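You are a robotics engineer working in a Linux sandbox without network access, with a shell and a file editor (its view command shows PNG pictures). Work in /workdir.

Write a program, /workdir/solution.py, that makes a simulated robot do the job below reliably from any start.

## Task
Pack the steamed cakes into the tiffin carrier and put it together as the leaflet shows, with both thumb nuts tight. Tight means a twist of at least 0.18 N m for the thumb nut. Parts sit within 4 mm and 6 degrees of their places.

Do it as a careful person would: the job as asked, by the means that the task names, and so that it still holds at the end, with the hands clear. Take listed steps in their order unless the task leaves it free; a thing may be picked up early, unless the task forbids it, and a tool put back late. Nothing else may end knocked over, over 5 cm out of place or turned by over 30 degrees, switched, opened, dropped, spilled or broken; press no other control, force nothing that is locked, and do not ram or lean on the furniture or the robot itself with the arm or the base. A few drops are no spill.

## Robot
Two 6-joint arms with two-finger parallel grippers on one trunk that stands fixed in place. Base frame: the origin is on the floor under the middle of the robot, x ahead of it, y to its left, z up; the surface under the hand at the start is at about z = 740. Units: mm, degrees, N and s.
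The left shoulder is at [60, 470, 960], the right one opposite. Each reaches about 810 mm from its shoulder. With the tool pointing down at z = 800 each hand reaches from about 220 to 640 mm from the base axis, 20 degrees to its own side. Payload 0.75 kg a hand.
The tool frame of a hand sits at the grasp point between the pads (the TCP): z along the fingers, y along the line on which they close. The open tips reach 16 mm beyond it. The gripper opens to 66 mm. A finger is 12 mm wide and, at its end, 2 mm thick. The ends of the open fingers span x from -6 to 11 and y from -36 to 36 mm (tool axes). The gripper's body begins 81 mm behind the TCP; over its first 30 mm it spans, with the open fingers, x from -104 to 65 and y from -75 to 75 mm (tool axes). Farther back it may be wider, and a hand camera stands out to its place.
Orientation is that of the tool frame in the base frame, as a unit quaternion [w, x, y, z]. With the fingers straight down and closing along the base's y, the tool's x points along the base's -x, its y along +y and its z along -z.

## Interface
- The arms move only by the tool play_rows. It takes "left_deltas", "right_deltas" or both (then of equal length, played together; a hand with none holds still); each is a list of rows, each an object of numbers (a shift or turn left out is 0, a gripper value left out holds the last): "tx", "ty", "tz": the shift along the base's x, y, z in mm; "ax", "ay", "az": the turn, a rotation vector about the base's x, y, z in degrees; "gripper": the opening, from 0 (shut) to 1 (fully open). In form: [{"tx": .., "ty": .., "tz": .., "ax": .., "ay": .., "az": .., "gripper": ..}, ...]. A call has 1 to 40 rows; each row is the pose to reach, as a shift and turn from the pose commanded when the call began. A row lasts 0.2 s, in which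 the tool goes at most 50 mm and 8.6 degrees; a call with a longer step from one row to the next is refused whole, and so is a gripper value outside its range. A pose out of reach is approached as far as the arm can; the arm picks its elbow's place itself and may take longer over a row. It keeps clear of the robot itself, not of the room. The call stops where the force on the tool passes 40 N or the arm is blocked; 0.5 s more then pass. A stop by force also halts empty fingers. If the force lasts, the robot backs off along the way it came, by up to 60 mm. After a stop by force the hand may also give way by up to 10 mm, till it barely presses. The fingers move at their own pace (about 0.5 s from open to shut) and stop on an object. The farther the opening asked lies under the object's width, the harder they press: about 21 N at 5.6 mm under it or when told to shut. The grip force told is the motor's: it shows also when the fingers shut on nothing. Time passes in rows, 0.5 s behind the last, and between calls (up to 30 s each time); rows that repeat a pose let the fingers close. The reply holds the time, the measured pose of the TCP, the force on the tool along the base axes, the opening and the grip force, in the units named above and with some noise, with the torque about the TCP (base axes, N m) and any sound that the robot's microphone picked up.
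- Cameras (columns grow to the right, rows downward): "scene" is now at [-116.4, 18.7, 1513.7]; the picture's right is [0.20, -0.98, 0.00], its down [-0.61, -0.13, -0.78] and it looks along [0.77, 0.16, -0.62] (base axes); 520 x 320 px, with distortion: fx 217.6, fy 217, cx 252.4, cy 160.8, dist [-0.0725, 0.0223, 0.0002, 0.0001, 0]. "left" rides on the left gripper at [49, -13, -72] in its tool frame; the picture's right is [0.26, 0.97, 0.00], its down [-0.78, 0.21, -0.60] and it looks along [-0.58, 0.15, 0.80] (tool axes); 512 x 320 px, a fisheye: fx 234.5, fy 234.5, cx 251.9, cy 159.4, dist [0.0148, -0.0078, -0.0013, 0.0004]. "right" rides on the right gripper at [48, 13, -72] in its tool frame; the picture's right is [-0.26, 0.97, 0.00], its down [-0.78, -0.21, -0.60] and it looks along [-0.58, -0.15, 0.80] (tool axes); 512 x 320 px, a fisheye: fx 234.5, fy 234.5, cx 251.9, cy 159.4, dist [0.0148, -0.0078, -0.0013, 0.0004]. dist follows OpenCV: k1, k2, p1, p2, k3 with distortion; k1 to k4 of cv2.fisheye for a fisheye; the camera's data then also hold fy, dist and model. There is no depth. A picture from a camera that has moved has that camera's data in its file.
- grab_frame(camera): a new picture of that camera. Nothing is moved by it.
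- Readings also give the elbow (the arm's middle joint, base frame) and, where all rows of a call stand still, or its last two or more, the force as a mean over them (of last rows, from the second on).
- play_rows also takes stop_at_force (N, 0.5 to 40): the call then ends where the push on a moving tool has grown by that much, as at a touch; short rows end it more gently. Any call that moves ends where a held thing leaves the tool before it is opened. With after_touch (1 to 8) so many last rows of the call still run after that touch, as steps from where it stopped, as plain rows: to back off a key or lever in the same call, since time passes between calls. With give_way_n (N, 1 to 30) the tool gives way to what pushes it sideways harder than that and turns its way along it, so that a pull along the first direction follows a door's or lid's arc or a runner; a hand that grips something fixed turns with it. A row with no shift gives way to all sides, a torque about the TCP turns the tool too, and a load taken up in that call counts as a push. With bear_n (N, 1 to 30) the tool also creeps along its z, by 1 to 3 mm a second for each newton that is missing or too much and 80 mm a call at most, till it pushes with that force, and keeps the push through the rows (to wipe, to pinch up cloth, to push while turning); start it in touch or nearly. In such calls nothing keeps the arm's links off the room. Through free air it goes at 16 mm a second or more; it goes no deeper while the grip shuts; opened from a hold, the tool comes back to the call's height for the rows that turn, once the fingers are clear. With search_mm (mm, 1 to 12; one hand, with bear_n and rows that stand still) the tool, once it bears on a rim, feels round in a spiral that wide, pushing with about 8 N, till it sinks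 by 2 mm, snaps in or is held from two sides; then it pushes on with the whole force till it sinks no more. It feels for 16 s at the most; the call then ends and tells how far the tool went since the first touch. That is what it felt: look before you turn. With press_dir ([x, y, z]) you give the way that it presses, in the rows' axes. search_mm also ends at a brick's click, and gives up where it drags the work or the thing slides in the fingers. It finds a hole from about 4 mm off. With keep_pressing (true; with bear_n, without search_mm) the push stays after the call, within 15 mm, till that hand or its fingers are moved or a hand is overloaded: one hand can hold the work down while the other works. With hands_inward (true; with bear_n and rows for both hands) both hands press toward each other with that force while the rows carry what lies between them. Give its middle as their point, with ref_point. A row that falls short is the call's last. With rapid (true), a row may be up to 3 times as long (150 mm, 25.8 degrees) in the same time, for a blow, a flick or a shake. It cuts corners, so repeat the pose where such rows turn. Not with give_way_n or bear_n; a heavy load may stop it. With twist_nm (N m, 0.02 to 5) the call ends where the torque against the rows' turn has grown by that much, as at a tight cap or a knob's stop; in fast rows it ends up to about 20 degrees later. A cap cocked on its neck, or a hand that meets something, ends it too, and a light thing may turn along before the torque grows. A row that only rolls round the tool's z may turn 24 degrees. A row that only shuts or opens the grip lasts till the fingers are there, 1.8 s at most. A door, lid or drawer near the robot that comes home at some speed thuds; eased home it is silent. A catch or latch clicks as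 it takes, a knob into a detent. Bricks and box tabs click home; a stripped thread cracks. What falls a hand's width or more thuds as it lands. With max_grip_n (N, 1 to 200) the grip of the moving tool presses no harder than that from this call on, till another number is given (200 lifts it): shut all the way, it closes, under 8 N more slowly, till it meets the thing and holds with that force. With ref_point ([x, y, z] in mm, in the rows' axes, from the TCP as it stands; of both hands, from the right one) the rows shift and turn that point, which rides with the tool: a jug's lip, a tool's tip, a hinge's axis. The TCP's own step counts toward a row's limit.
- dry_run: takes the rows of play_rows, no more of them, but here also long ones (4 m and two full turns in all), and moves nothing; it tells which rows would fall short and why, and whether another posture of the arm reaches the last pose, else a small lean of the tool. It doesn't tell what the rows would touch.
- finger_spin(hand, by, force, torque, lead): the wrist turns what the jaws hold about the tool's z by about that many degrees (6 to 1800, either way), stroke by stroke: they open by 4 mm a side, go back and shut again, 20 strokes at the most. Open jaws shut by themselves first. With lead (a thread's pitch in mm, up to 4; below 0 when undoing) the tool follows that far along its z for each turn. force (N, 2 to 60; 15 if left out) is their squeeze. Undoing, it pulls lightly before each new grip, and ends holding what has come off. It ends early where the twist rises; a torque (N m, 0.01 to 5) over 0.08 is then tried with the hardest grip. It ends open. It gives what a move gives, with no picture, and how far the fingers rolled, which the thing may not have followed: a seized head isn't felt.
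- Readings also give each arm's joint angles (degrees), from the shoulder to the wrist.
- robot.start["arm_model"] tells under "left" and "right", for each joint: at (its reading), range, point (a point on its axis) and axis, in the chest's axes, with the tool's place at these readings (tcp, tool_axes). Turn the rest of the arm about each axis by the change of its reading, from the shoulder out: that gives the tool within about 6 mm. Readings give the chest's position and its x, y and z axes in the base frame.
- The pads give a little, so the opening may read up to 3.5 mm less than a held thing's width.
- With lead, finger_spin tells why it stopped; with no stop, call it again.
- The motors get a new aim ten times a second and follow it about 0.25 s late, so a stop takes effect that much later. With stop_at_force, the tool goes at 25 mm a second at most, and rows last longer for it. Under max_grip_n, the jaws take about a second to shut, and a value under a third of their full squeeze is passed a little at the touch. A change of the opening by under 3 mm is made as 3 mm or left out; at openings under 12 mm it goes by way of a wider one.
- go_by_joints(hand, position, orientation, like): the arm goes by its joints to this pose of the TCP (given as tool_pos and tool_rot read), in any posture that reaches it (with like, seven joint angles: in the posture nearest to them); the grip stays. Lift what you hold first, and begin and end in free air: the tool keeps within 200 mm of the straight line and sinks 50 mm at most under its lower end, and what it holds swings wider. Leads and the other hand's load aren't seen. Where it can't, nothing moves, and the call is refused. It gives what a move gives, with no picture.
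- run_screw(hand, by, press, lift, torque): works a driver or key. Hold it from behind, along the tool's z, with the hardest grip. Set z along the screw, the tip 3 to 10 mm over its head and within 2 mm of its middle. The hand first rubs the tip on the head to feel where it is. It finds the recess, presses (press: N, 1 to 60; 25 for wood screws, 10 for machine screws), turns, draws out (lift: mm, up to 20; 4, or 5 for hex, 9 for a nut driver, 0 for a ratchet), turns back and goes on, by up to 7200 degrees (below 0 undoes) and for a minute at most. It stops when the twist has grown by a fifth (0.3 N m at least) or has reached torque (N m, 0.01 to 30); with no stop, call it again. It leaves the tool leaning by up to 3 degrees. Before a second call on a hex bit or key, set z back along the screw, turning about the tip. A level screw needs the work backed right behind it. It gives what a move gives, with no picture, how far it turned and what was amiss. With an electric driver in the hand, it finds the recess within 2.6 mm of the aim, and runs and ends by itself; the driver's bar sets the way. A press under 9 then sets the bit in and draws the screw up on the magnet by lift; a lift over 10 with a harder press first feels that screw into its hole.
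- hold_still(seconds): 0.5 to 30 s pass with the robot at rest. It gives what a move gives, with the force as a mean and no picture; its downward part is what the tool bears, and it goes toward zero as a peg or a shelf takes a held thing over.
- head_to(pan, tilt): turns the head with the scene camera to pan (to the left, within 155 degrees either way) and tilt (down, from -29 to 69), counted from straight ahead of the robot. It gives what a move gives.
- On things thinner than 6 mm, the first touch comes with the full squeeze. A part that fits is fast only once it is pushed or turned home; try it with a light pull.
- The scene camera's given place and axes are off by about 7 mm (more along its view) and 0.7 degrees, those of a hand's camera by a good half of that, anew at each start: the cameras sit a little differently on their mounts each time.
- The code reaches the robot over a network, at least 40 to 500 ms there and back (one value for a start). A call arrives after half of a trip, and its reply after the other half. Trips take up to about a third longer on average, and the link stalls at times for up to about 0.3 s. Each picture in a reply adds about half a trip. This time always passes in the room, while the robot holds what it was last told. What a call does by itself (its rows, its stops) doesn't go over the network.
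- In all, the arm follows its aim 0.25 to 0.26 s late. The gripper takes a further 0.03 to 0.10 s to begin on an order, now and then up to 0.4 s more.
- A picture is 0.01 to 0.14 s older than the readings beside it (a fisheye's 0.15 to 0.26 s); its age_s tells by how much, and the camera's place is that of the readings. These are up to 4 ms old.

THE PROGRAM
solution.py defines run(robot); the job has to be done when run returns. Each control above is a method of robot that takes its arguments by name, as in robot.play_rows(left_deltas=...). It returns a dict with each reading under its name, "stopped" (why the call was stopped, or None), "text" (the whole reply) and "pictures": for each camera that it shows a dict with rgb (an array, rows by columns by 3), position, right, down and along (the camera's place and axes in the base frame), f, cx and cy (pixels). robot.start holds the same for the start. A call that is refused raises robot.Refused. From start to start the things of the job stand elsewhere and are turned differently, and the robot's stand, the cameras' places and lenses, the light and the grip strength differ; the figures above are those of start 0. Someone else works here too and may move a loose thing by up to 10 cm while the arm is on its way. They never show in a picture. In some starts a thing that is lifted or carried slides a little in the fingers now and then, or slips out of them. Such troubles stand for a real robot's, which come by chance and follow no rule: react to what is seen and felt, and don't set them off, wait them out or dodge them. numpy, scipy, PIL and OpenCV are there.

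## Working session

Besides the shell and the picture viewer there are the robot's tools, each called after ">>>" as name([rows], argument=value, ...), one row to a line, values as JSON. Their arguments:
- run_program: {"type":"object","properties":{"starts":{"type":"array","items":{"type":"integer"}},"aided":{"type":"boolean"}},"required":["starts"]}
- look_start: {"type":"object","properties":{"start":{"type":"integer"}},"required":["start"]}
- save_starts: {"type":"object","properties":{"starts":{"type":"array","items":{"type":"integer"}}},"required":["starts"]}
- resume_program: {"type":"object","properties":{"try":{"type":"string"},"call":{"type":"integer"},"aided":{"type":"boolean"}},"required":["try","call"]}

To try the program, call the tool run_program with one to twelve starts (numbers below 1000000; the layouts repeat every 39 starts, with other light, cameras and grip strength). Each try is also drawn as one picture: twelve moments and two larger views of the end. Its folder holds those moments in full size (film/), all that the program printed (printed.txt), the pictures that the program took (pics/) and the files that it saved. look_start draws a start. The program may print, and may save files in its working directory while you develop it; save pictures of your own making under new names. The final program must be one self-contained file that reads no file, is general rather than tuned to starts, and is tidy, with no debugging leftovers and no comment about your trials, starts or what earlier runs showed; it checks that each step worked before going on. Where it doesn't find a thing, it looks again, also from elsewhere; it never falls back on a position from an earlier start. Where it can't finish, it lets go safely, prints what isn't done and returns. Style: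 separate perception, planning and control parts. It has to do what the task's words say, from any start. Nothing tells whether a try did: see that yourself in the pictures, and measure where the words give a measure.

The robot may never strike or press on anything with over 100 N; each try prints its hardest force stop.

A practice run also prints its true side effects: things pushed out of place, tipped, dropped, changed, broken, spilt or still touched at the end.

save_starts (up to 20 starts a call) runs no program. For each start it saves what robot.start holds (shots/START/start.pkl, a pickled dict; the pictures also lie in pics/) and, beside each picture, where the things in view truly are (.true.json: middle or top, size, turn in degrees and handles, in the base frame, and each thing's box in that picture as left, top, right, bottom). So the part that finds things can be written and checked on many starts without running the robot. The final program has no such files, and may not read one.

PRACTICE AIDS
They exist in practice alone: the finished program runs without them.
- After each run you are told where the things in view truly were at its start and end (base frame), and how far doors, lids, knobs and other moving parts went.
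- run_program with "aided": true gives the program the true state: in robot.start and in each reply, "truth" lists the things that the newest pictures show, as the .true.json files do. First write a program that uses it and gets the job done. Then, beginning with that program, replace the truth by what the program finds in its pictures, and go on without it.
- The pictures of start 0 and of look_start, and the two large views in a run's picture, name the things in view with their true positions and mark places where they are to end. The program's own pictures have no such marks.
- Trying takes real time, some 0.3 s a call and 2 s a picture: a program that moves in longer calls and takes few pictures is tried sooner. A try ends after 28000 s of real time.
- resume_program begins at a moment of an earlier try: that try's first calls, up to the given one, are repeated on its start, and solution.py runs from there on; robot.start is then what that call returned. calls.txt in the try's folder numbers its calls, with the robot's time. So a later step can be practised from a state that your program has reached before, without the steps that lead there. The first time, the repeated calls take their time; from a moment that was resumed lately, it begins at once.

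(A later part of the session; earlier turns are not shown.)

```bash
cd /workdir; cat src/e_belief.py; cat dev/t50.py; cat dev/pr.py
```

```text
class Node:
    """Something whose pose is estimated: it rides on a parent, or stands in the room if that is None."""

    solids = ()

    def __init__(self, local, parent=None):
        self.local, self.parent, self.slot = local, parent, None

    @property
    def pose(self):
        return self.local if self.parent is None else self.parent.pose @ self.local

    @property
    def place(self):
        return self.pose[:3, 3]

    def nudged(self, local, step):
        return moved(local, step)

    def effect(self):
        """How a small step of the node, in its parent's axes, moves it in the room."""
        return np.eye(6) if self.parent is None else np.kron(np.eye(2), self.parent.pose[:3, :3])

    def rides_on(self, other):
        """Whether this is the other node, or moves with it."""
        return self is other or self.parent is not None and self.parent.rides_on(other)


class Thing(Node):
    """The board, the table, a cake or a part of the carrier."""

    def __init__(self, kind):
        super().__init__(np.eye(4))
        self.kind, self.family, self.found = kind, kind.split()[-1], False
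        self.small = self.family in ("cake", "nut")
        self.failures, self.rests = 0, []   # how often a move of it went wrong, and where it was parked upright
        self.askew = False                  # it may sit crooked in the fingers, and is to be gripped anew

    @property
    def held(self):
        return self.parent is not None and not isinstance(self.parent, Thing)

    @property
    def solids(self):
        variants = TIPPED_SOLIDS if tilt_of(self.pose) > 38 else HELD_SOLIDS if self.held else SOLIDS
        return variants.get(self.kind, SOLIDS[self.kind])

    @property
    def hold(self):
        """The name of the grip for it; a handle that lies on its side is stood up by a leg."""
        sideways = abs(self.local[1, 0]) > 0.7 if self.held else tilt_of(self.pose) > 45
        return "leg" if self.family == "handle" and sideways else self.family

    def spread(self, across, up=0.0, tilt=0.0, yaw=0.0):
        """Steps for Belief.loosen; a round thing gets none about its own axis."""
        steps = np.diag(np.array([across, across, up, tilt, tilt, tilt if self.small else yaw], float))
        if self.small:
            steps[3:, 3:] -= tilt * np.outer(self.local[:3, 2], self.local[:3, 2])
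        return steps


class Linkage(Node):
    """An arm's tool, known from the readings and the estimated errors of the six joint angles."""

    def __init__(self, chain):
        super().__init__(np.zeros(6))
        self.chain, self.joints, self.read = chain, None, None
        self.known = None, None, None

    @property
    def pose(self):
        if self.known[0] is not self.local or self.known[1] is not self.read:
            change = self.chain.tool(self.joints + self.local) @ inverse(self.chain.tool(self.joints))
            self.known = self.local, self.read, change @ self.read
        return self.known[2]

    def nudged(self, local, step):
        return local + step

    def effect(self):
        return self.chain.jacobian(self.joints + self.local)


class Belief:
    """The nodes and the joint covariance of their errors, six numbers each: a Kalman filter."""

    def __init__(self):
        self.nodes = []
        self.covariance = np.zeros((0, 0))

    def add(self, node, spread):
        self.covariance = np.pad(self.covariance, (0, 6))
        node.slot = slice(6 * len(self.nodes), 6 * len(self.nodes) + 6)
        self.nodes.append(node)
        self.loosen(node, spread)
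        return node

    def loosen(self, node, spread):
        """Adds doubt: six standard deviations of the node's own step, or a matrix of such steps."""
        modes = np.diag(spread) if np.ndim(spread) == 1 else spread
        self.covariance[node.slot, node.slot] += modes @ modes.T

    def fade(self, node, share):
        """Keeps only a share of what the node's error has in common with its past."""
        self.covariance[node.slot] *= share
        self.covariance[:, node.slot] *= share

    def relax(self, node, home, spread, share):
        """Lets a node that wanders about a home pose keep only a share of its offset."""
        node.local = moved(home, share * step_between(home, node.local))
        self.fade(node, share)
        self.loosen(node, spread * np.sqrt(1 - share ** 2))

    def put(self, node, local, spread, parent=None):
        """Starts afresh on a node's pose."""
        node.local, node.parent = local, parent
        self.fade(node, 0)
        self.loosen(node, spread)

    def slope(self, node):
        """How the errors of all nodes move this one in the room."""
        result = np.zeros((6, len(self.covariance))) if node.parent is None else self.carried(node.parent, node.place)
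        result[:, node.slot] = node.effect()
        return result

    def carried(self, node, point):
        """How the errors move a point that rides on the node."""
        return carry_matrix(point - node.place) @ self.slope(node)

    def attach(self, node, parent):
        """Lets the node ride on another parent from now on, where it is."""
        at, slope = node.pose, self.slope(node)
        node.parent = parent
        node.local = at if parent is None else inverse(parent.pose) @ at
        change = np.eye(len(self.covariance))
        change[node.slot] = node.effect().T @ (slope if parent is None else slope - self.carried(parent, at[:3, 3]))
        self.covariance = change @ self.covariance @ change.T

    def saved(self):
        return [node.local for node in self.nodes], self.covariance.copy()

    def restore(self, saved, steps=None):
        self.covariance = saved[1].copy()
        for node, local in zip(self.nodes, saved[0]):
            node.local = local if steps is None else node.nudged(local, steps[node.slot])


class Fit:
    """Corrects the belief by one picture, matching the edges of the chosen things.

    The other things only hide what lies behind them.
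    """

    EDGES_PER_PIECE = 60    # the errors along one solid's edges do not average out beyond so many

    def __init__(self, belief, view, things, chosen):
        self.belief, self.view, self.things, self.chosen = belief, view, list(things), list(chosen)
        self.before = belief.saved()
        self.modes = root_of(belief.covariance)
        self.x = np.zeros(self.modes.shape[1])
        self.spread = np.eye(len(self.x))
        self.edges, self.good = None, None

    def set(self, x):
        self.x = x
        self.belief.restore(self.before, self.modes @ x)

    def slopes(self, edges):
        """How each mode of the belief moves each edge point in the picture."""
        result = np.zeros((len(edges["owner"]), 2, len(self.x)))
        camera = self.view.camera
        for index in np.unique(edges["owner"]):
            thing, mine = self.things[index], edges["owner"] == index
            points = apply(thing.pose, edges["local"][mine])
            gains = (self.view.project(points[:, None] + 0.01 * np.eye(3)) - edges["pixels"][mine, None]) * 100
            gains = gains.transpose(0, 2, 1)
            gains = np.dstack([gains, np.radians(np.cross((points - thing.place)[:, None], gains))])
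            result[mine] = gains @ ((self.belief.slope(thing) - self.belief.carried(camera, thing.place)) @ self.modes)
        return result

    def search(self, particles=800):
        """Looks for the best match anywhere within the belief's doubt."""
        edges = visible_edges(self.view, self.things, self.chosen)
        if len(edges["owner"]) < 8:
            return self
        edges = {key: value[::len(value) // 300 + 1] for key, value in edges.items()}
        slopes = self.slopes(edges)
        reach = int(min(2.5 * np.percentile(norm(slopes, axis=2), 80), 45))
        if reach < 3:
            return self
        count, reach = len(slopes), max(reach, 6)
        stiffness, axes = np.linalg.eigh(np.einsum("nik,nil->kl", slopes, slopes) / count)
        main = np.flatnonzero(stiffness > min(0.5, stiffness[-1] / 2))[-9:]
        stiffness, axes = stiffness[main], axes[:, main]
        slopes = (slopes @ axes).reshape(2 * count, -1)
        maps, rng = edge_maps(self.view, edges, reach), np.random.default_rng(0)
        crowd = np.vstack([np.zeros(len(main)), 1.2 * rng.normal(size=(3 * particles, len(main)))])
        for blur in [b for b in (7, 5, 4, 3, 2, 1.5, 1, 0.7) if b <= 0.4 * reach]:
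            size = 2 * int(0.6 * blur) + 1
            stack = cv2.dilate(maps.reshape(-1, maps.shape[2]), np.ones((size, size), np.uint8))
            stack = cv2.GaussianBlur(stack, (0, 0), 0.5 * blur).reshape(maps.shape)
            stride = 1 / np.sqrt(stiffness / (0.5 * blur) ** 2 + 6)
            for _ in range(3):
                at = np.clip(np.rint(slopes @ crowd.T).astype(int) + reach, 0, 2 * reach)
                score = stack[np.arange(count)[:, None], at[1::2], at[::2]].mean(0)
                best = crowd[np.argsort(0.002 * ((crowd + self.x @ axes) ** 2).sum(1) - score)[:particles // 16]]
                crowd = np.repeat(best, 15, 0)
                crowd = np.vstack([best, crowd + stride * rng.normal(size=crowd.shape)])
        self.set(self.x + axes @ crowd[0])
        return self

    def refine(self, slack=1):
        """Pulls the edges onto the picture's, paying less and less heed to strays; slack is for an uneven outline."""
        for reach in slack * np.array([4, 3, 2, 2]):
            edges = visible_edges(self.view, self.things, self.chosen)
            offset, clearness = match_edges(self.view, edges, reach)
            slopes = np.einsum("ni,nik->nk", edges["normal"], self.slopes(edges))
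            share = 1 / (1 + np.bincount(edges["piece"])[edges["piece"]] / self.EDGES_PER_PIECE)
            step = np.zeros(len(self.x))
            for scale in (0.6 * reach, 0.4 * reach, 0.3 * reach):
                weight = 2 * share * clearness / (slack * (1 + ((offset - slopes @ step) / scale) ** 2)) ** 2
                self.spread = np.linalg.inv(slopes.T * weight @ slopes + np.eye(len(step)))
                step = self.spread @ (slopes.T @ (weight * offset) - self.x)
            self.set(self.x + step)
            self.edges, self.good = edges, (clearness > 0.25) & (np.abs(offset - slopes @ step) < 1.3 * slack)
        return self

    def support(self, *things):
        """How many edge points of these things should show, and which share of them was found."""
        mine = np.isin(self.edges["owner"], [self.things.index(thing) for thing in things])
        return mine.sum(), self.good[mine].sum() / max(mine.sum(), 1)

    def found_along(self, *materials):
        """For each edge point that borders on one of these materials, whether it was found."""
        return self.good[np.isin(self.edges["material"], [MATERIAL[name] for name in materials]).any(1)]

    def keep(self):
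        self.set(self.x)
        self.belief.covariance = self.modes @ self.spread @ self.modes.T

    def undo(self):
        self.belief.restore(self.before)
from pr import *
_v=Finder.vet
def vet(self,t,at,st):
    r=_v(self,t,at,st)
    if st=="propped": r[1].set(r[1].x); print("      propped",t.kind,show(at),"->",show(t.pose),r[1].support(t),round(r[0])); r[1].undo()
    return r
Finder.vet=vet
P=Play('036_start1037',1037); sc=P.sc; T=P.T; b=P.b
for n in [n for n in P.numbers if n<=35]:
    P.see(n); print('      missing',[t.kind for t in P.sc.missing])
print(show(T['cover'].pose))
fr=sc.frame; b.put(fr,flat_pose(538,312,749,-90),fr.spread(3,yaw=2)); b.put(T['green pan'],pose(16*UP),T['green pan'].spread(1),fr)
for k,t in enumerate(t for t in sc.stock if t.kind=='green cake'): b.put(t,pose(((-1)**k*SEAT,0,4)),t.spread(1),T['green pan'])
pan=T['yellow pan']
for n in (132,136): P.see(n,60)
P.inspect(171,30,pan)
b.put(pan,flat_pose(410,-108,749,3),pan.spread(3,yaw=2))
P.inspect(185,20,pan,True)
for n in (187,189,191,194,196,198):
    b.put(pan,flat_pose(410,-108,900,3),np.zeros(6)); sc.forget(pan); P.see(n,20,draw=True)
sheet(P.ims,3)
# perception-only replay from a run's pictures
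from lib import *
import lib
lib.DRAW=False; lib.LOUD=True
class Play:
    def __init__(s,run,n):
        s.D=f'/workdir/runs/{run}/pics'; s.R=R=Still(n); R.n=0; R.t=0; R.truth=None
        s.job=job=Job(R); s.sc=sc=job.scene; s.b=job.rig.belief; s.ims=[]; s.T={t.kind:t for t in sc.stock}
        sc.find_board(R.start['pictures']['scene'])
        for arm in job.rig.arms: sc.find_mount(arm,R.start['pictures'][arm.name])
        for arm in job.rig.arms: sc.look(arm,picture=R.start['pictures'][arm.name])
        s.numbers=sorted(int(f.split('/')[-1].split('_')[0]) for f in glob.glob(s.D+'/*.png'))[3:]
    def goto(s,n,gap=None):
        f=glob.glob(f'{s.D}/{n:03d}_*.png')[0]; p=json.load(open(f[:-4]+'.json')); p['rgb']=cv2.imread(f)[...,::-1].copy(); name=f.split('_')[-1][:-4]
        arm=getattr(s.job.rig,name); at=camera_pose(p)@inverse(arm.told_mount); q=arm.chain.joints(at); x=Rotation.from_matrix(at[:3,:3]).as_quat()
        arm.update({name+'_joint angles':np.insert(q,2,0),name+'_tool_pos':at[:3,3],name+'_tool_rot':[x[3],*x[:3]],name+'_finger_gap':gap or arm.gap}); s.R.n=n
        s.job.rig.picture=lambda name:p
        return arm
    def draw(s,n):
        im=overlay(s.sc.last,s.sc.things,1); cv2.putText(im,str(n),(5,20),0,0.7,(0,255,255),2); s.ims.append(im)
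    def see(s,n,gap=None,*focus,draw=False):
        r=s.sc.look(s.goto(n,gap),*focus)
        if draw: s.draw(n)
        return r
    def inspect(s,n,gap,thing,draw=False):
        r=s.sc.inspect(s.goto(n,gap),thing); print('   inspect',n,r,show(thing.pose),s.sc.seen.get(thing))
        if draw: s.draw(n)
        return r
```

```bash
cd /workdir; grep -n "place.any\|\.found" src/*.py | head -30; cat src/g_plan.py
```

```text
src/e_belief.py:36:        self.kind, self.family, self.found = kind, kind.split()[-1], False
src/f_scene.py:141:        lost, likely = thing.place.any(), []
src/f_scene.py:184:        return [thing for thing in self.stock if thing.found]
src/f_scene.py:188:        return [thing for thing in self.stock if not thing.found and thing.parent is None]
src/f_scene.py:195:            member.found = True
src/f_scene.py:200:            member.found = False
src/f_scene.py:243:        return self.board.found
src/f_scene.py:320:        found = fit.found_along(material)
src/f_scene.py:371:            cornered = fit.found_along("steel", "wood", "knob", "thread", "hole")
src/i_skills.py:52:                if not thing.found:
src/i_skills.py:54:        if not thing.found:
src/i_skills.py:452:        if frame.found and not self.hands.view(frame.place, frame, arms=[self.rig.left]):


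# ======================================================================================
# Planning: grasps, free space, ways, and where to put things down
# ======================================================================================

DOWN = np.diag([-1.0, 1.0, -1.0])
BACK_OFF = pose((0, 0, -45))        # from a grasp to where the hand takes its last look
LIFT = 30.0
NUT_GRASP_HEIGHT = 22.5
STROKE = 90.0                       # the open fingers would meet the handle in a longer one
MOST_LEAN = 56.0
SWERVES = np.array([(0, 0, 0), (-70, 0, 0), (-140, 0, 0), (-70, 0, 70), (-210, 0, 0), (-100, 100, 0), (-100, -100, 0)])

Grip = namedtuple("Grip", "opening release least most force")
GRIPS = {"pan": Grip(30, 20, 1, 9, 200), "cover": Grip(46, 34, 15, 24, 200), "handle": Grip(42, 30, 11, 20, 200),
         "leg": Grip(20, 16, 0.6, 6, 200), "nut": Grip(46, 33, 21, 28, 200), "cake": Grip(60, 48, 29, 44, 4),
         "frame": Grip(40, 38, 16, 26, 200)}
Seat = namedtuple("Seat", "parent local")
Transfer = namedtuple("Transfer", "cost arm grasp opening goal seat")


def tool_turn(yaw, lean=0.0):
    """The tool pointing down with its camera side at yaw + 180; a lean swings its body to that side."""
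    return about(2, yaw) @ about(1, -np.asarray(lean)) @ DOWN


def spun(count):
    """That many poses, turned evenly about z."""
    return pose(rotation=about(2, np.arange(count) * 360 / count))


def grasp_table(hold):
    """Tool poses in a thing's own frame, and what each costs when the thing is to be fitted with it.

    Parts with lugs are best held so that the camera sees the holes. The frame is held by the lowest pan's lug.
    """
    def at(height, yaw, lean, depth=8, side=3):
        return pose(height * UP, tool_turn(yaw, lean)) @ pose((-side, 0, -depth))

    def on_wall(side, angle, lean):
        grasp = pose(PAN_WALL * heading(side * angle) + 42 * UP, tool_turn(side * (angle + 90), lean))
        cost = ((angle - 38) / 20) ** 2 + ((lean + 33) / 11) ** 2 + 16 * (side < 0)
        return grasp, cost if angle < 80 and -50 < lean < 0 else np.inf

    if hold == "pan":
        table = [on_wall(side, angle, lean)
                 for side in SIDES for angle in (38, 55, 72, 90, 115, 142) for lean in (-54, -42, -30, -15, 0, 25)]
    elif hold == "cover":
        table = [(at(15.5, yaw, lean), ((yaw - 90) / 35) ** 2 + ((lean + 15) / 25) ** 2)
                 for yaw in range(0, 180, 15) for lean in (-36, -24, -12, 0, 15, 30)]
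    elif hold == "leg":
        table = [(shifted(at(16, yaw, s * lean, 11, 3.4), (36.5, 0, 0)), np.inf)
                 for yaw in (90, 270) for s in SIDES for lean in (38, 46, 54)]
    elif hold == "frame":
        table = [(shifted(at(LEVELS[PANS[1]] - PLATE / 2, 0, lean, 10), (SPAN + 6, 0, 0)), 0) for lean in (-50, -54)]
    elif hold == "handle":
        table = [(at(51, 0, lean), ((lean + 30) / 15) ** 2) for lean in (-42, -32, -22, -10, 0, 15, 30)]
    elif hold == "nut":
        table = [(at(9.5, 0, lean, 12, 2 * (lean != 0)), np.inf if lean else 0) for lean in range(-135, 136, 9)]
    else:
        table = [(at(23, 0, lean), ((lean + 8) / 30) ** 2 if abs(lean) < 45 else np.inf)
                 for lean in range(-132, 133, 11)]
    return tuple(np.array(column) for column in zip(*table))


GRASPS = {hold: grasp_table(hold) for hold in GRIPS}


def steady_pose(thing):
    """The thing's pose; for a round one, without the turn about its own axis that no picture shows."""
    standing = about(1, 180 * (thing.pose[2, 2] < -0.8))
    return pose(thing.place, swing(standing[:, 2], thing.pose[:3, 2]) @ standing) if thing.small else thing.pose


def entry_height(thing, seat):
    """How far over its seat a thing meets the tips of the rods, or a cake the rim of its pan."""
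    if thing.family == "cake":
        return PAN_HEIGHT - PLATE
    return ROD_TOP - seat.local[2, 3] - (PAN_HEIGHT - PLATE) * (thing.family == "pan")


def hover_height(thing, seat):
    """How far over its seat a thing is clear of the carrier."""
    return entry_height(thing, seat) + (PAN_HEIGHT + 10 if thing.family == "pan" else 18)


@functools.lru_cache(maxsize=None)
def hand_points(name, gap):
    """Points on a hand in its tool frame, and how much room each needs besides."""
    fingers = gripper_solids(gap)
    near, far = skin_of(fingers, 4), skin_of(fingers, 9)
    side = -13 if name == "left" else 13
    body = skin_of([box((-25, 25), (-75, 75), (-111, -81), "robot"), box((-104, -25), (-25, 25), (-150, -100), "robot"),
                    box((25, 65), (side - 20, side + 20), (-111, -60), "robot")], 11)
    points = np.vstack([near[near[:, 2] > -14], far[far[:, 2] <= -14]])
    return np.vstack([points, body]), np.r_[np.zeros(len(points)), np.full(len(body), 4.0)]


@functools.lru_cache(maxsize=None)
def coarse_skin(kind):
    return skin_of(SOLIDS[kind], 7)


class Space:
    """The free space over the table, leaving out one thing and what rides on it."""

    ENOUGH, LIMB = 24.0, 42.0
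    TRUNK = 200.0, 828.0    # how far ahead and up the robot's own stand keeps its arms off

    def __init__(self, scene, ignored=None):
        self.to_board = inverse(scene.board.pose)
        others = [thing for thing in scene.things[2:] if not thing.rides_on(ignored)]
        self.points = np.vstack([apply(thing.pose, SKINS[thing.kind]) for thing in others] + [np.zeros((1, 3))])
        self.tree = cKDTree(self.points, balanced_tree=False, compact_nodes=False)

    def distance(self, points, within, floor=True):
        """From each point to the nearest thing, the leaflet behind the board, the robot's stand, or the floor."""
        x, y, z = np.moveaxis(apply(self.to_board, points), -1, 0)
        result = np.minimum(self.tree.query(points, distance_upper_bound=within)[0], within)
        result = np.minimum(result, np.maximum.reduce([195 - y, np.abs(x) - 340, z - 260]))
        result = np.minimum(result, (points[..., ::2] - self.TRUNK).max(-1))
        beside = np.maximum(np.abs(x) - BOARD_HALF[0], np.abs(y) - BOARD_HALF[1])
        return np.minimum(result, 1.6 * (z + np.clip(beside - 3, 0, BOARD_Z - TABLE_Z))) if floor else result

    def room(self, arm, poses, gap, load=None):
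        """The least clearance of the arm, and of the thing it holds, at each of these tool poses."""
        points, needs = hand_points(arm.name, round(gap))
        if load is not None:
            extra = apply(load.local, coarse_skin(load.kind))
            points, needs = np.vstack([points, extra]), np.r_[needs, np.zeros(len(extra))]
        _, elbow, wrist, tcp = arm.chain.links(arm.chain.joints(poses))
        limb = np.concatenate([np.linspace(elbow, wrist, 9), np.linspace(wrist, (wrist + 1.5 * tcp) / 2.5, 6)[:4]])
        return np.minimum((self.distance(apply(poses, points), self.ENOUGH + 4) - needs).min(-1),
                          self.distance(limb, self.ENOUGH + self.LIMB).min(0) - self.LIMB).clip(None, self.ENOUGH)


def crowding(room):
    """What it costs to work with so little clearance."""
    return 36 / room - 36 / Space.ENOUGH if room > 2 else 60 - 10 * room if room > -3 else np.inf


def strain(arm, poses):
    """What each tool pose costs for being near the ends of the joints' ranges; inf beyond them."""
    joints = arm.joints_for(poses)
    slack = arm.chain.slack(joints)
    lean = 180 - tilt_of(poses)
    cost = 3 * (np.maximum(1 - slack / 20, 0) ** 2).sum(-1) + (joints[..., 3] / 70) ** 2
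    cost = cost + (lean / 40) ** 4 + np.maximum(lean - 46, 0) / 2
    return np.where((slack.min(-1) < 0) | (lean > MOST_LEAN), np.inf, cost)


def approach_strain(arm, poses):
    return np.maximum.reduce([strain(arm, p) for p in (poses, poses @ BACK_OFF, raised(poses, LIFT))])


def column_strain(arm, poses, height):
    return np.maximum(strain(arm, poses), strain(arm, raised(poses, height)))


def onward_costs(arm, thing, spots, seat):
    """What it would cost at least to fit the thing from each of these poses, if nothing stood in the way."""
    (grasps, costs), spins = GRASPS[thing.family], spun(12 if thing.small else 2)
    if seat is not None:
        seated = seat.parent.pose @ seat.local @ spins @ grasps[:, None]
        costs = costs + column_strain(arm, seated, hover_height(thing, seat)).min(1)
    usable = np.isfinite(costs)
    takes = spots[:, None, None] @ (spins[:, None] @ grasps[usable])
    return (approach_strain(arm, takes) + costs[usable]).min((1, 2), initial=np.inf)


def travel(arm, poses):
    """A small cost for the time that it takes to get to each pose."""
    return np.abs((arm.joints_for(poses) - arm.linkage.joints) * [2, 2, 2, 1, 1, 1]).max(-1) / 200


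def cheapest(bounds, extra, patience=150):
    """The least sum of a bound and its extra cost, and its index; extras are worked out only as needed."""
    best = np.inf, None
    for count, flat in enumerate(np.argsort(bounds, axis=None)[:10 * patience]):
        index = np.unravel_index(flat, bounds.shape)
        if bounds[index] >= best[0] or count > patience and best[1] is not None:
            break
        cost = bounds[index] + extra(*index)
        if cost < best[0]:
            best = cost, index
    return best


def easing(length):
    """The shares of a move done after each row, for one that would take so many rows at full speed."""
    rows = np.arange(int(length) + (3 if length > 1 else 1))
    speeds = np.minimum(np.minimum(rows, rows[::-1]) + 0.6, 1.3) if len(rows) > 4 else np.ones(len(rows))
    return np.cumsum(speeds) / speeds.sum()


def glide(a, b, pace=1.0):
    """The poses of a straight move, one a row."""
    step = step_between(a, b)
    return np.array([moved(a, share * step) for share in easing(max(norm(step[:3]) / 36, norm(step[3:]) / 6.5) / pace)])


def step_sizes(poses):
    """The shift and the turn from each pose to the next."""
    cosine = ((poses[1:, :3, :3] * poses[:-1, :3, :3]).sum((1, 2)) - 1) / 2
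    return norm(np.diff(poses[:, :3, 3], axis=0), axis=1), np.degrees(np.arccos(np.clip(cosine, -1, 1)))


def detour(chain, ends, height, swerve):
    """Joint angles along a way between two poses: up to a height, over and down, swerving most at its middle."""
    def leg(end):
        rise = max(height - end[2, 3], 0)
        shares = np.linspace(0, 1, int(np.ceil((rise + norm(swerve)) / 15)) + 1)[:, None]
        poses = shifted(end, shares * rise * UP + 0.4 * shares ** 3 * swerve)
        return np.unwrap(chain.joints(poses), period=360, axis=0)

    up, down = map(leg, ends)
    middle = (up[-1] + down[-1]) / 2
    bump = wrap(chain.joints(shifted(chain.tool(middle), 0.6 * swerve)) - middle) if norm(swerve) else np.zeros(6)
    count = int(((np.abs(up[-1] - down[-1]) + 3 * np.abs(bump)) / [2, 2, 3, 5, 5, 8]).max()) + 2
    over = np.linspace(up[-1], down[-1], count) + np.outer(np.sin(np.linspace(0, np.pi, count)), bump)
    joints = np.vstack([up[:-1], over, down[-2::-1]])
    return joints.clip(np.minimum(chain.LOW, joints[[0, -1]].min(0)), np.maximum(chain.HIGH, joints[[0, -1]].max(0)))


def clear_way(scene, arm, target, gap):
    """The poses, one a row, of the lowest way to the target that keeps clear of everything; None if there is none."""
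    space, chain, ends = Space(scene, arm.held), arm.chain, np.array([arm.pose, target])
    heights = np.arange(np.clip(ends[:, 2, 3].min(), 1000 if scene.missing else 0, 1100), 1110, 30)
    best = -np.inf, None, None
    for swerve, height in itertools.product(SWERVES, heights):
        joints = detour(chain, ends, height, swerve)
        poses = chain.tool(joints)
        room, (shifts, turns) = space.room(arm, poses, gap, arm.held), step_sizes(poses)
        gone = np.r_[0, np.cumsum(shifts + turns)]
        wanted = np.minimum(np.minimum(room[0] + 0.08 * gone, room[-1] + 0.08 * (gone[-1] - gone)), 22) - 3
        spare = (room - wanted).min()
        if spare > best[0] + 0.5:
            speeds = np.clip(1.5 * np.minimum(room[1:], room[:-1]), 12, 36)
            best = spare, joints, np.r_[0, np.cumsum(np.maximum(shifts / speeds, turns / 6.5) + 1e-6)]
        if spare >= 0 or best[0] > -5 and height == heights[-1]:
            break
    spare, joints, rows = best
    if spare < -12:
        return None
    return chain.tool(np.column_stack([np.interp(rows[-1] * easing(rows[-1]), rows, angles) for angles in joints.T]))


class Mover:
    """Weighs the ways in which one arm can take one thing, where it is or from another pose, and set it down."""

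    def __init__(self, space, arm, thing, rng, origin=None):
        self.hold = thing.hold if origin is None else thing.family
        self.space, self.arm, self.thing, self.grip = space, arm, thing, GRIPS[self.hold]
        self.spins = spun(24 if thing.small else 2)
        self.holding = arm.held is thing and origin is None
        self.opening = self.grip.release + 4 if thing.place[2] > BOARD_Z + 10 and origin is None else self.grip.opening
        if self.holding:
            self.grasps = self.takes = inverse(thing.local)[None]
            self.fit_costs = self.take_costs = np.zeros(1)
            if 180 - tilt_of(self.grasps[0]) > {"nut": 4, "cake": 52, "leg": 0}.get(self.hold, 180):
                self.fit_costs = np.full(1, np.inf)
        else:
            self.grasps, self.fit_costs = GRASPS[self.hold]
            self.take_costs, self.takes = self.weigh_takes(steady_pose(thing) if origin is None else origin, rng)

    def weigh_takes(self, origin, rng):
        """For each grasp the cost of taking the thing, and the grasp as it is best turned.

        The handle and a pan may also be taken askew, since they swing into line as the fingers shut.
        A pan has to swing up, so the fingers point into it.
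        """
        slants = {"handle": [0, -10, 10, -20, 20], "pan": [0, 12, 24]}.get(self.hold, [0])
        outward = np.where((self.grasps[:, :2, 1] * self.grasps[:, :2, 3]).sum(1) < 0, -1, 1)
        slanted = pose(rotation=about(0, np.outer(outward, slants)))
        takes = (self.spins[:, None] @ self.grasps[:, None, None] @ slanted[:, None]).reshape(len(slanted), -1, 4, 4)
        poses = origin @ takes
        slopes = (takes if self.hold == "pan" else poses)[..., 2, 1]
        slanting = (slopes / {"pan": 0.05, "handle": 0.13}.get(self.hold, 0.3)) ** 2
        bounds = approach_strain(self.arm, poses) + travel(self.arm, poses) + slanting
        bounds += rng.uniform(0, self.thing.failures, bounds.shape)

        def extra(at):
            passed = np.array([at, at @ pose((0, 0, -22)), at @ BACK_OFF, raised(at, LIFT)])
            return crowding(self.space.room(self.arm, passed, self.opening).min())

        costs, indices = zip(*(cheapest(own, lambda k: extra(options[k]), 8) for own, options in zip(bounds, poses)))
        return np.array(costs), np.array([options[index or 0] for options, index in zip(takes, indices)])

    def column_crowding(self, at, height):
        heights = np.linspace(0, height ** 0.5, 3 + int(height / 40)) ** 2
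        return crowding(self.space.room(self.arm, raised(at, heights), self.grip.release).min())

    def seat_goals(self, seat):
        """The poses in which the thing sits right, and the tool's for each grasp and each of those."""
        goals = seat.parent.pose @ seat.local @ spun(36 if self.thing.small else 2)
        return goals, goals @ self.grasps[:, None]

    def fit(self, seat):
        """The best transfer straight to the seat."""
        goals, poses = self.seat_goals(seat)
        height = hover_height(self.thing, seat)
        bounds = (self.take_costs + self.fit_costs)[:, None] + column_strain(self.arm, poses, height)
        bounds += travel(self.arm, poses) * self.holding
        cost, index = cheapest(bounds, lambda g, k: self.column_crowding(poses[g, k], height), 300)
        return Transfer(cost, self.arm, self.takes[index[0]], self.opening, goals[index[1]], seat) if index else None

    def resting_poses(self):
        """Poses on a flat floor to let the thing go in, with their costs: a tipped thing may be left to rock or lie."""
        tips = {0: 0.0}
        if self.thing.small and (tilt_of(self.thing.pose) > 38 or self.holding):
            lying = 80 if self.thing.family == "cake" else 90
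            tips.update({s * tip: cost for s in SIDES for tip, cost in ((9, 1.5), (18, 5), (lying, 30))})
            tips[180] = 70
        poses = pose(rotation=about(1, np.array(list(tips))))
        points = apply(poses, SKINS[self.thing.kind])
        return shifted(poses, -points.mean(1) * [1, 1, 0] - points.min(1) * UP), np.array(list(tips.values()))

    def park(self, spots, spot_costs):
        """The best transfer to one of these upright poses on the board, and that pose's index."""
        rests, rest_costs = self.resting_poses()
        usable = np.flatnonzero(np.isfinite(self.take_costs))
        goals = (spots[:, None, None] @ (self.spins[::2 if self.thing.small else 1, None] @ rests)).reshape(-1, 4, 4)
        costs = (spot_costs[:, None, None] + np.zeros((len(goals) // len(spots) // len(rests), 1)) + rest_costs).ravel()
        poses = goals @ self.grasps[usable, None]
        bounds = self.take_costs[usable, None] + costs + column_strain(self.arm, poses, 2 * LIFT)
        bounds += travel(self.arm, poses) * self.holding
        cost, index = cheapest(bounds, lambda g, k: self.column_crowding(poses[g, k], 2 * LIFT))
        if index is None:
            return None, None
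        transfer = Transfer(cost, self.arm, self.takes[usable[index[0]]], self.opening, goals[index[1]], None)
        return transfer, index[1] * len(spots) // len(goals)


def free_spots(scene, space, thing, keep_out):
    """Upright poses on the board in which the thing would stand free, and a cost for near neighbours."""
    grid = np.array(list(itertools.product(np.arange(-410, 411, 10.0), np.arange(-150, 151, 10.0), [0])))
    places = apply(scene.board.pose, grid)
    taken = cKDTree(np.vstack([space.points[::3, :2], keep_out]))
    body = {"pan": 64, "cover": 64, "handle": 11, "cake": 22, "nut": 13}[thing.family]
    places = places[(taken.query(places[:, :2])[0] > body + 7) & (scene.inset(places) > min(body + 12, 50))]
    spots = pose(places[:, None], about(2, np.arange(0, 180, 180 if thing.small else 15))).reshape(-1, 4, 4)
    room = taken.query(spots[:, :2, 3])[0] - body
    if not thing.small:
        ends = apply(spots, [(s * x, 0, 0) for s in SIDES for x in (26, 52, 78)])
        room = np.minimum(room, taken.query(ends[..., :2])[0].min(1) - 14)
        room = np.where(scene.inset(ends).min(1) > (5 if thing.family == "handle" else -30), room, 0)
    return spots[room > 7], 60 / room[room > 7]


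def spot_marks(spots):
    """Points that lie the farther apart the more the upright poses differ."""
    return np.c_[spots[:, :2, 3], 25 * heading(2 * yaw_of(spots))]


class Planner:
    """Decides on the next transfer, on where the frame is to stand, and on where to look from."""

    def __init__(self, scene):
        self.scene, self.arms, self.fitter = scene, scene.rig.arms, scene.rig.left
        self.rng = np.random.default_rng(0)

    def transfer(self, thing, seat=None, keep_out=np.zeros((0, 2))):
        """The next transfer that gets a thing to its seat, by way of a spot on the board if need be.

        Without a seat, it gets the thing away from the keep_out points.
        """
        space = Space(self.scene, thing)
        holder = next((arm for arm in self.arms if arm.held is thing), None)
        movers = [Mover(space, arm, thing, self.rng) for arm in self.arms if holder in (None, arm)]
        direct = movers[0].fit(seat) if seat and movers[0].arm is self.fitter else None
        if direct and holder and thing.askew:
            direct = direct._replace(cost=direct.cost + 100)
        if direct and direct.cost < (30 if holder else 14):
            return direct
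        movers = [mover for mover in movers if np.isfinite(mover.take_costs).any()]
        spots, costs = free_spots(self.scene, space, thing, keep_out)
        costs = costs + norm(spots[:, :3, 3] - thing.place, axis=1) / 250 + 3
        for rest in thing.rests:
            costs += 8 * (norm(spot_marks(spots) - spot_marks(rest[None]), axis=1) < 25)
        for count in (30, 150) if len(spots) else ():
            options = [self.stopover(mover, spots[near], costs[near], seat)
                       for mover in movers for near in [self.shortlist(spots, costs, mover.arm, count)]]
            if any(options):
                return min(filter(None, options + [direct]), key=lambda option: option.cost)
        return direct

    def shortlist(self, spots, costs, arm, count):
        """The indices of some good spots, well apart, in reach of this arm and of the one that fits things."""
        for user in (arm, self.fitter):
            reach = norm(spots[:, :2, 3] - user.chain.shoulder[:2], axis=1)
            costs = costs + (np.maximum(reach - 540, 0) / 50) ** 2 + (np.maximum(330 - reach, 0) / 50) ** 2
        marks, chosen = spot_marks(spots), []
        while len(chosen) < count and np.isfinite(costs).any():
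            chosen.append(costs.argmin())
            costs = np.where(norm(marks - marks[chosen[-1]], axis=1) < 22, np.inf, costs)
        return chosen

    def stopover(self, mover, spots, costs, seat):
        """The best transfer to one of the spots, counting what it costs to go on from there."""
        detoured = 25 + np.abs(norm(spots[:, :2, 3] - self.fitter.chain.shoulder[:2], axis=1) - 450) / 10
        onward, checked = np.minimum(onward_costs(self.fitter, mover.thing, spots, seat), detoured), set()
        while True:
            option, k = mover.park(spots, costs + onward)
            if option is None or k in checked or len(checked) == 12:
                return option
            checked.add(k)
            fitter = Mover(mover.space, self.fitter, mover.thing, self.rng, spots[k])
            cost = getattr(fitter.fit(seat), "cost", np.inf) if seat else min(fitter.take_costs + fitter.fit_costs)
            onward[k] = np.clip(cost - 5, onward[k], detoured[k])

    def shade(self, thing, sites):
        """How far, from 0 to 1, a thing lies behind the carrier at each site, as the fitting arm comes to it."""
        offset = thing.place - sites[..., :3, 3]
        sideways = np.cross(unit((sites[..., :3, 3] - self.fitter.chain.shoulder) * [1, 1, 0]), offset)[..., 2]
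        return np.clip((offset[..., 0] - 40) / 30, 0, 1) * np.clip((150 - np.abs(sideways)) / 30, 0, 1)

    def take_cost(self, thing, site):
        """What it would cost at least to take a thing if the carrier stood at that site."""
        frame = self.scene.frame
        present, frame.local = frame.local, site
        space = Space(self.scene, thing)
        frame.local = present
        return min(Mover(space, arm, thing, self.rng).take_costs.min(initial=150) for arm in self.arms)

    def site_costs(self, sites):
        """How ill each site suits the fitting arm for turning both nuts."""
        shoulder = self.fitter.chain.shoulder
        reach = norm(apply(sites, [(s * SPAN, 0, 0) for s in SIDES])[..., :2] - shoulder[:2], axis=2)
        corners = apply(sites, list(itertools.product((-94, 94), (-67, 67), [0])))
        costs = (np.maximum(reach.max(1) - 525, 0) / 10) ** 2 + (np.maximum(380 - reach.min(1), 0) / 20) ** 2
        costs += (np.minimum(self.scene.inset(corners).min(1), 0) / 8) ** 2
        return costs + (np.minimum(sites[:, 1, 3] - 250, 0) / 40) ** 2

    def site(self, fixed, wanted=None):
        """Where the frame should stand for the fitting arm to turn both nuts and to get at the small things.

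        Gives that pose, the things in the way there (none of the fixed ones), and the ground it passes over.
        Once packing has begun, it is only towed off for a clear gain, such as to free the thing wanted next.
        """
        frame, packed = self.scene.frame, wanted is not None
        loose = [thing for thing in self.scene.things[2:] if not thing.rides_on(frame)]
        steps = np.array(list(itertools.product(range(-180, 61, 30), range(-180, 391, 30), [0]) if packed else
                              itertools.product(range(-195, 61, 15), range(-60, 391, 15), (0, -15, 15, -30, 30))))
        sites = pose(frame.place + steps * [1, 1, 0], about(2, yaw_of(frame.pose) + steps[:, 2]))
        bounds = self.site_costs(sites) + sum(4 * self.shade(thing, sites) for thing in loose if thing.small)
        bounds += (15 if packed else 2) * steps.any(1) + norm(steps[:, :2], axis=1) / 120 + (steps[:, 2] / 15) ** 2
        hidden = packed and wanted.place[2] < BOARD_Z + BASE_TOP - 2 and self.shade(wanted, frame.pose) > 0
        unhindered = hidden and self.take_cost(wanted, raised(frame.pose, -1000))
        trees = [cKDTree(apply(thing.pose, coarse_skin(thing.kind))[:, :2]) for thing in loose]
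        sole = np.array(list(itertools.product(np.linspace(-94, 94, 17), np.linspace(-67, 67, 13), [0])))

        def passage(k):
            ground = apply(glide(frame.pose, sites[k]), sole).reshape(-1, 3)
            fresh = ground[(np.abs(apply(inverse(frame.pose), ground)[:, :2]) > [97, 70]).any(1), :2]
            return ground[:, :2], [tree.query(fresh, distance_upper_bound=40)[0].min(initial=40) for tree in trees]

        def extra(k):
            cost = sum((np.inf if thing in (*fixed, wanted) else 3 if thing.small else 5) if gap < 12
                       else 15 / gap - 15 / 40 for thing, gap in zip(loose, passage(k)[1]))
            if np.isinf(cost) or packed and steps[k].any() and self.haul_grasp(frame, sites[k]) is None:
                return np.inf
            return cost + (hidden and max(self.take_cost(wanted, sites[k]) - unhindered, 0))

        _, index = cheapest(bounds, extra, 600)
        ground, gaps = passage(index)
        return sites[index], [thing for thing, gap in zip(loose, gaps) if gap < 12], ground

    def haul_grasp(self, handhold, site):
        """The grasp of the frame, or of the pan on it, with which the frame is best slid to the site, or None."""
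        arm, frame = self.fitter, self.scene.frame
        mover = Mover(Space(self.scene, None if handhold is frame else handhold), arm, handhold, self.rng)
        beside = Space(self.scene, frame)
        way = np.array([moved(frame.pose, share * step_between(frame.pose, site)) for share in np.linspace(0, 1, 6)])
        poses = way @ inverse(frame.pose) @ handhold.pose @ mover.takes[:, None]
        bounds = mover.take_costs + column_strain(arm, poses, 40).max(1) + mover.fit_costs.clip(0, 3)
        cost, index = cheapest(bounds, lambda g: crowding(beside.room(arm, poses[g], mover.grip.release).min())
                               + mover.column_crowding(handhold.pose @ mover.takes[g], 60))
        return None if index is None or handhold is frame and cost > 50 else mover.takes[index]

    def viewpoint(self, point, height, arms=None, whim=0.0):
        """An arm, and a pose at least that high from which its camera has the point in view."""
        space, best = Space(self.scene), (np.inf, None, None)
        turns = tool_turn(np.arange(0, 360, 20)[:, None, None], np.array([-25, -10, 5, 20])[:, None])
        sights = (turns @ about(1, np.array([-8, -22])))[..., 2]
        for arm in arms or self.arms:
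            mounts = turns @ arm.told_mount[:3, 3]
            distance = (height + mounts[..., 2] - point[2]) / -sights[..., 2]
            poses = pose(point - distance[..., None] * sights - mounts, turns)
            bounds = strain(arm, poses) + 2 * travel(arm, poses) + distance / 60
            bounds += self.rng.uniform(0, whim, bounds.shape)
            cost, index = cheapest(bounds, lambda *k: 3 * crowding(space.room(arm, poses[k][None], arm.gap)[0]), 30)
            if cost < best[0]:
                best = cost, arm, poses[index]
        return best[1:]

    def stroke_middle(self, nut, seat, near=None):
        """The tool's pose halfway through a stroke on a nut, with the fingers abreast of the handle.

        Of the two, it is the one nearer to a given pose, or else the one that shows the carrier if the wrist allows.
        """
        place = apply(seat.parent.pose, [*nut.local[:2, 3], seat.local[2, 3]])
        yaws = bearing(seat.parent.place - place) + np.array([0, 180])
        facing, averted = pose(place + NUT_GRASP_HEIGHT * UP, tool_turn(yaws))
        if near is not None:
            return facing if near[:3, 0] @ facing[:3, 0] > 0 else averted
        return facing if abs(self.fitter.joints_for(facing)[5]) + STROKE / 2 < Chain.HIGH[5] - 10 else averted

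    def rest_pose(self, arm):
        return pose(arm.chain.shoulder + [270, 0, 70], tool_turn(0))
```

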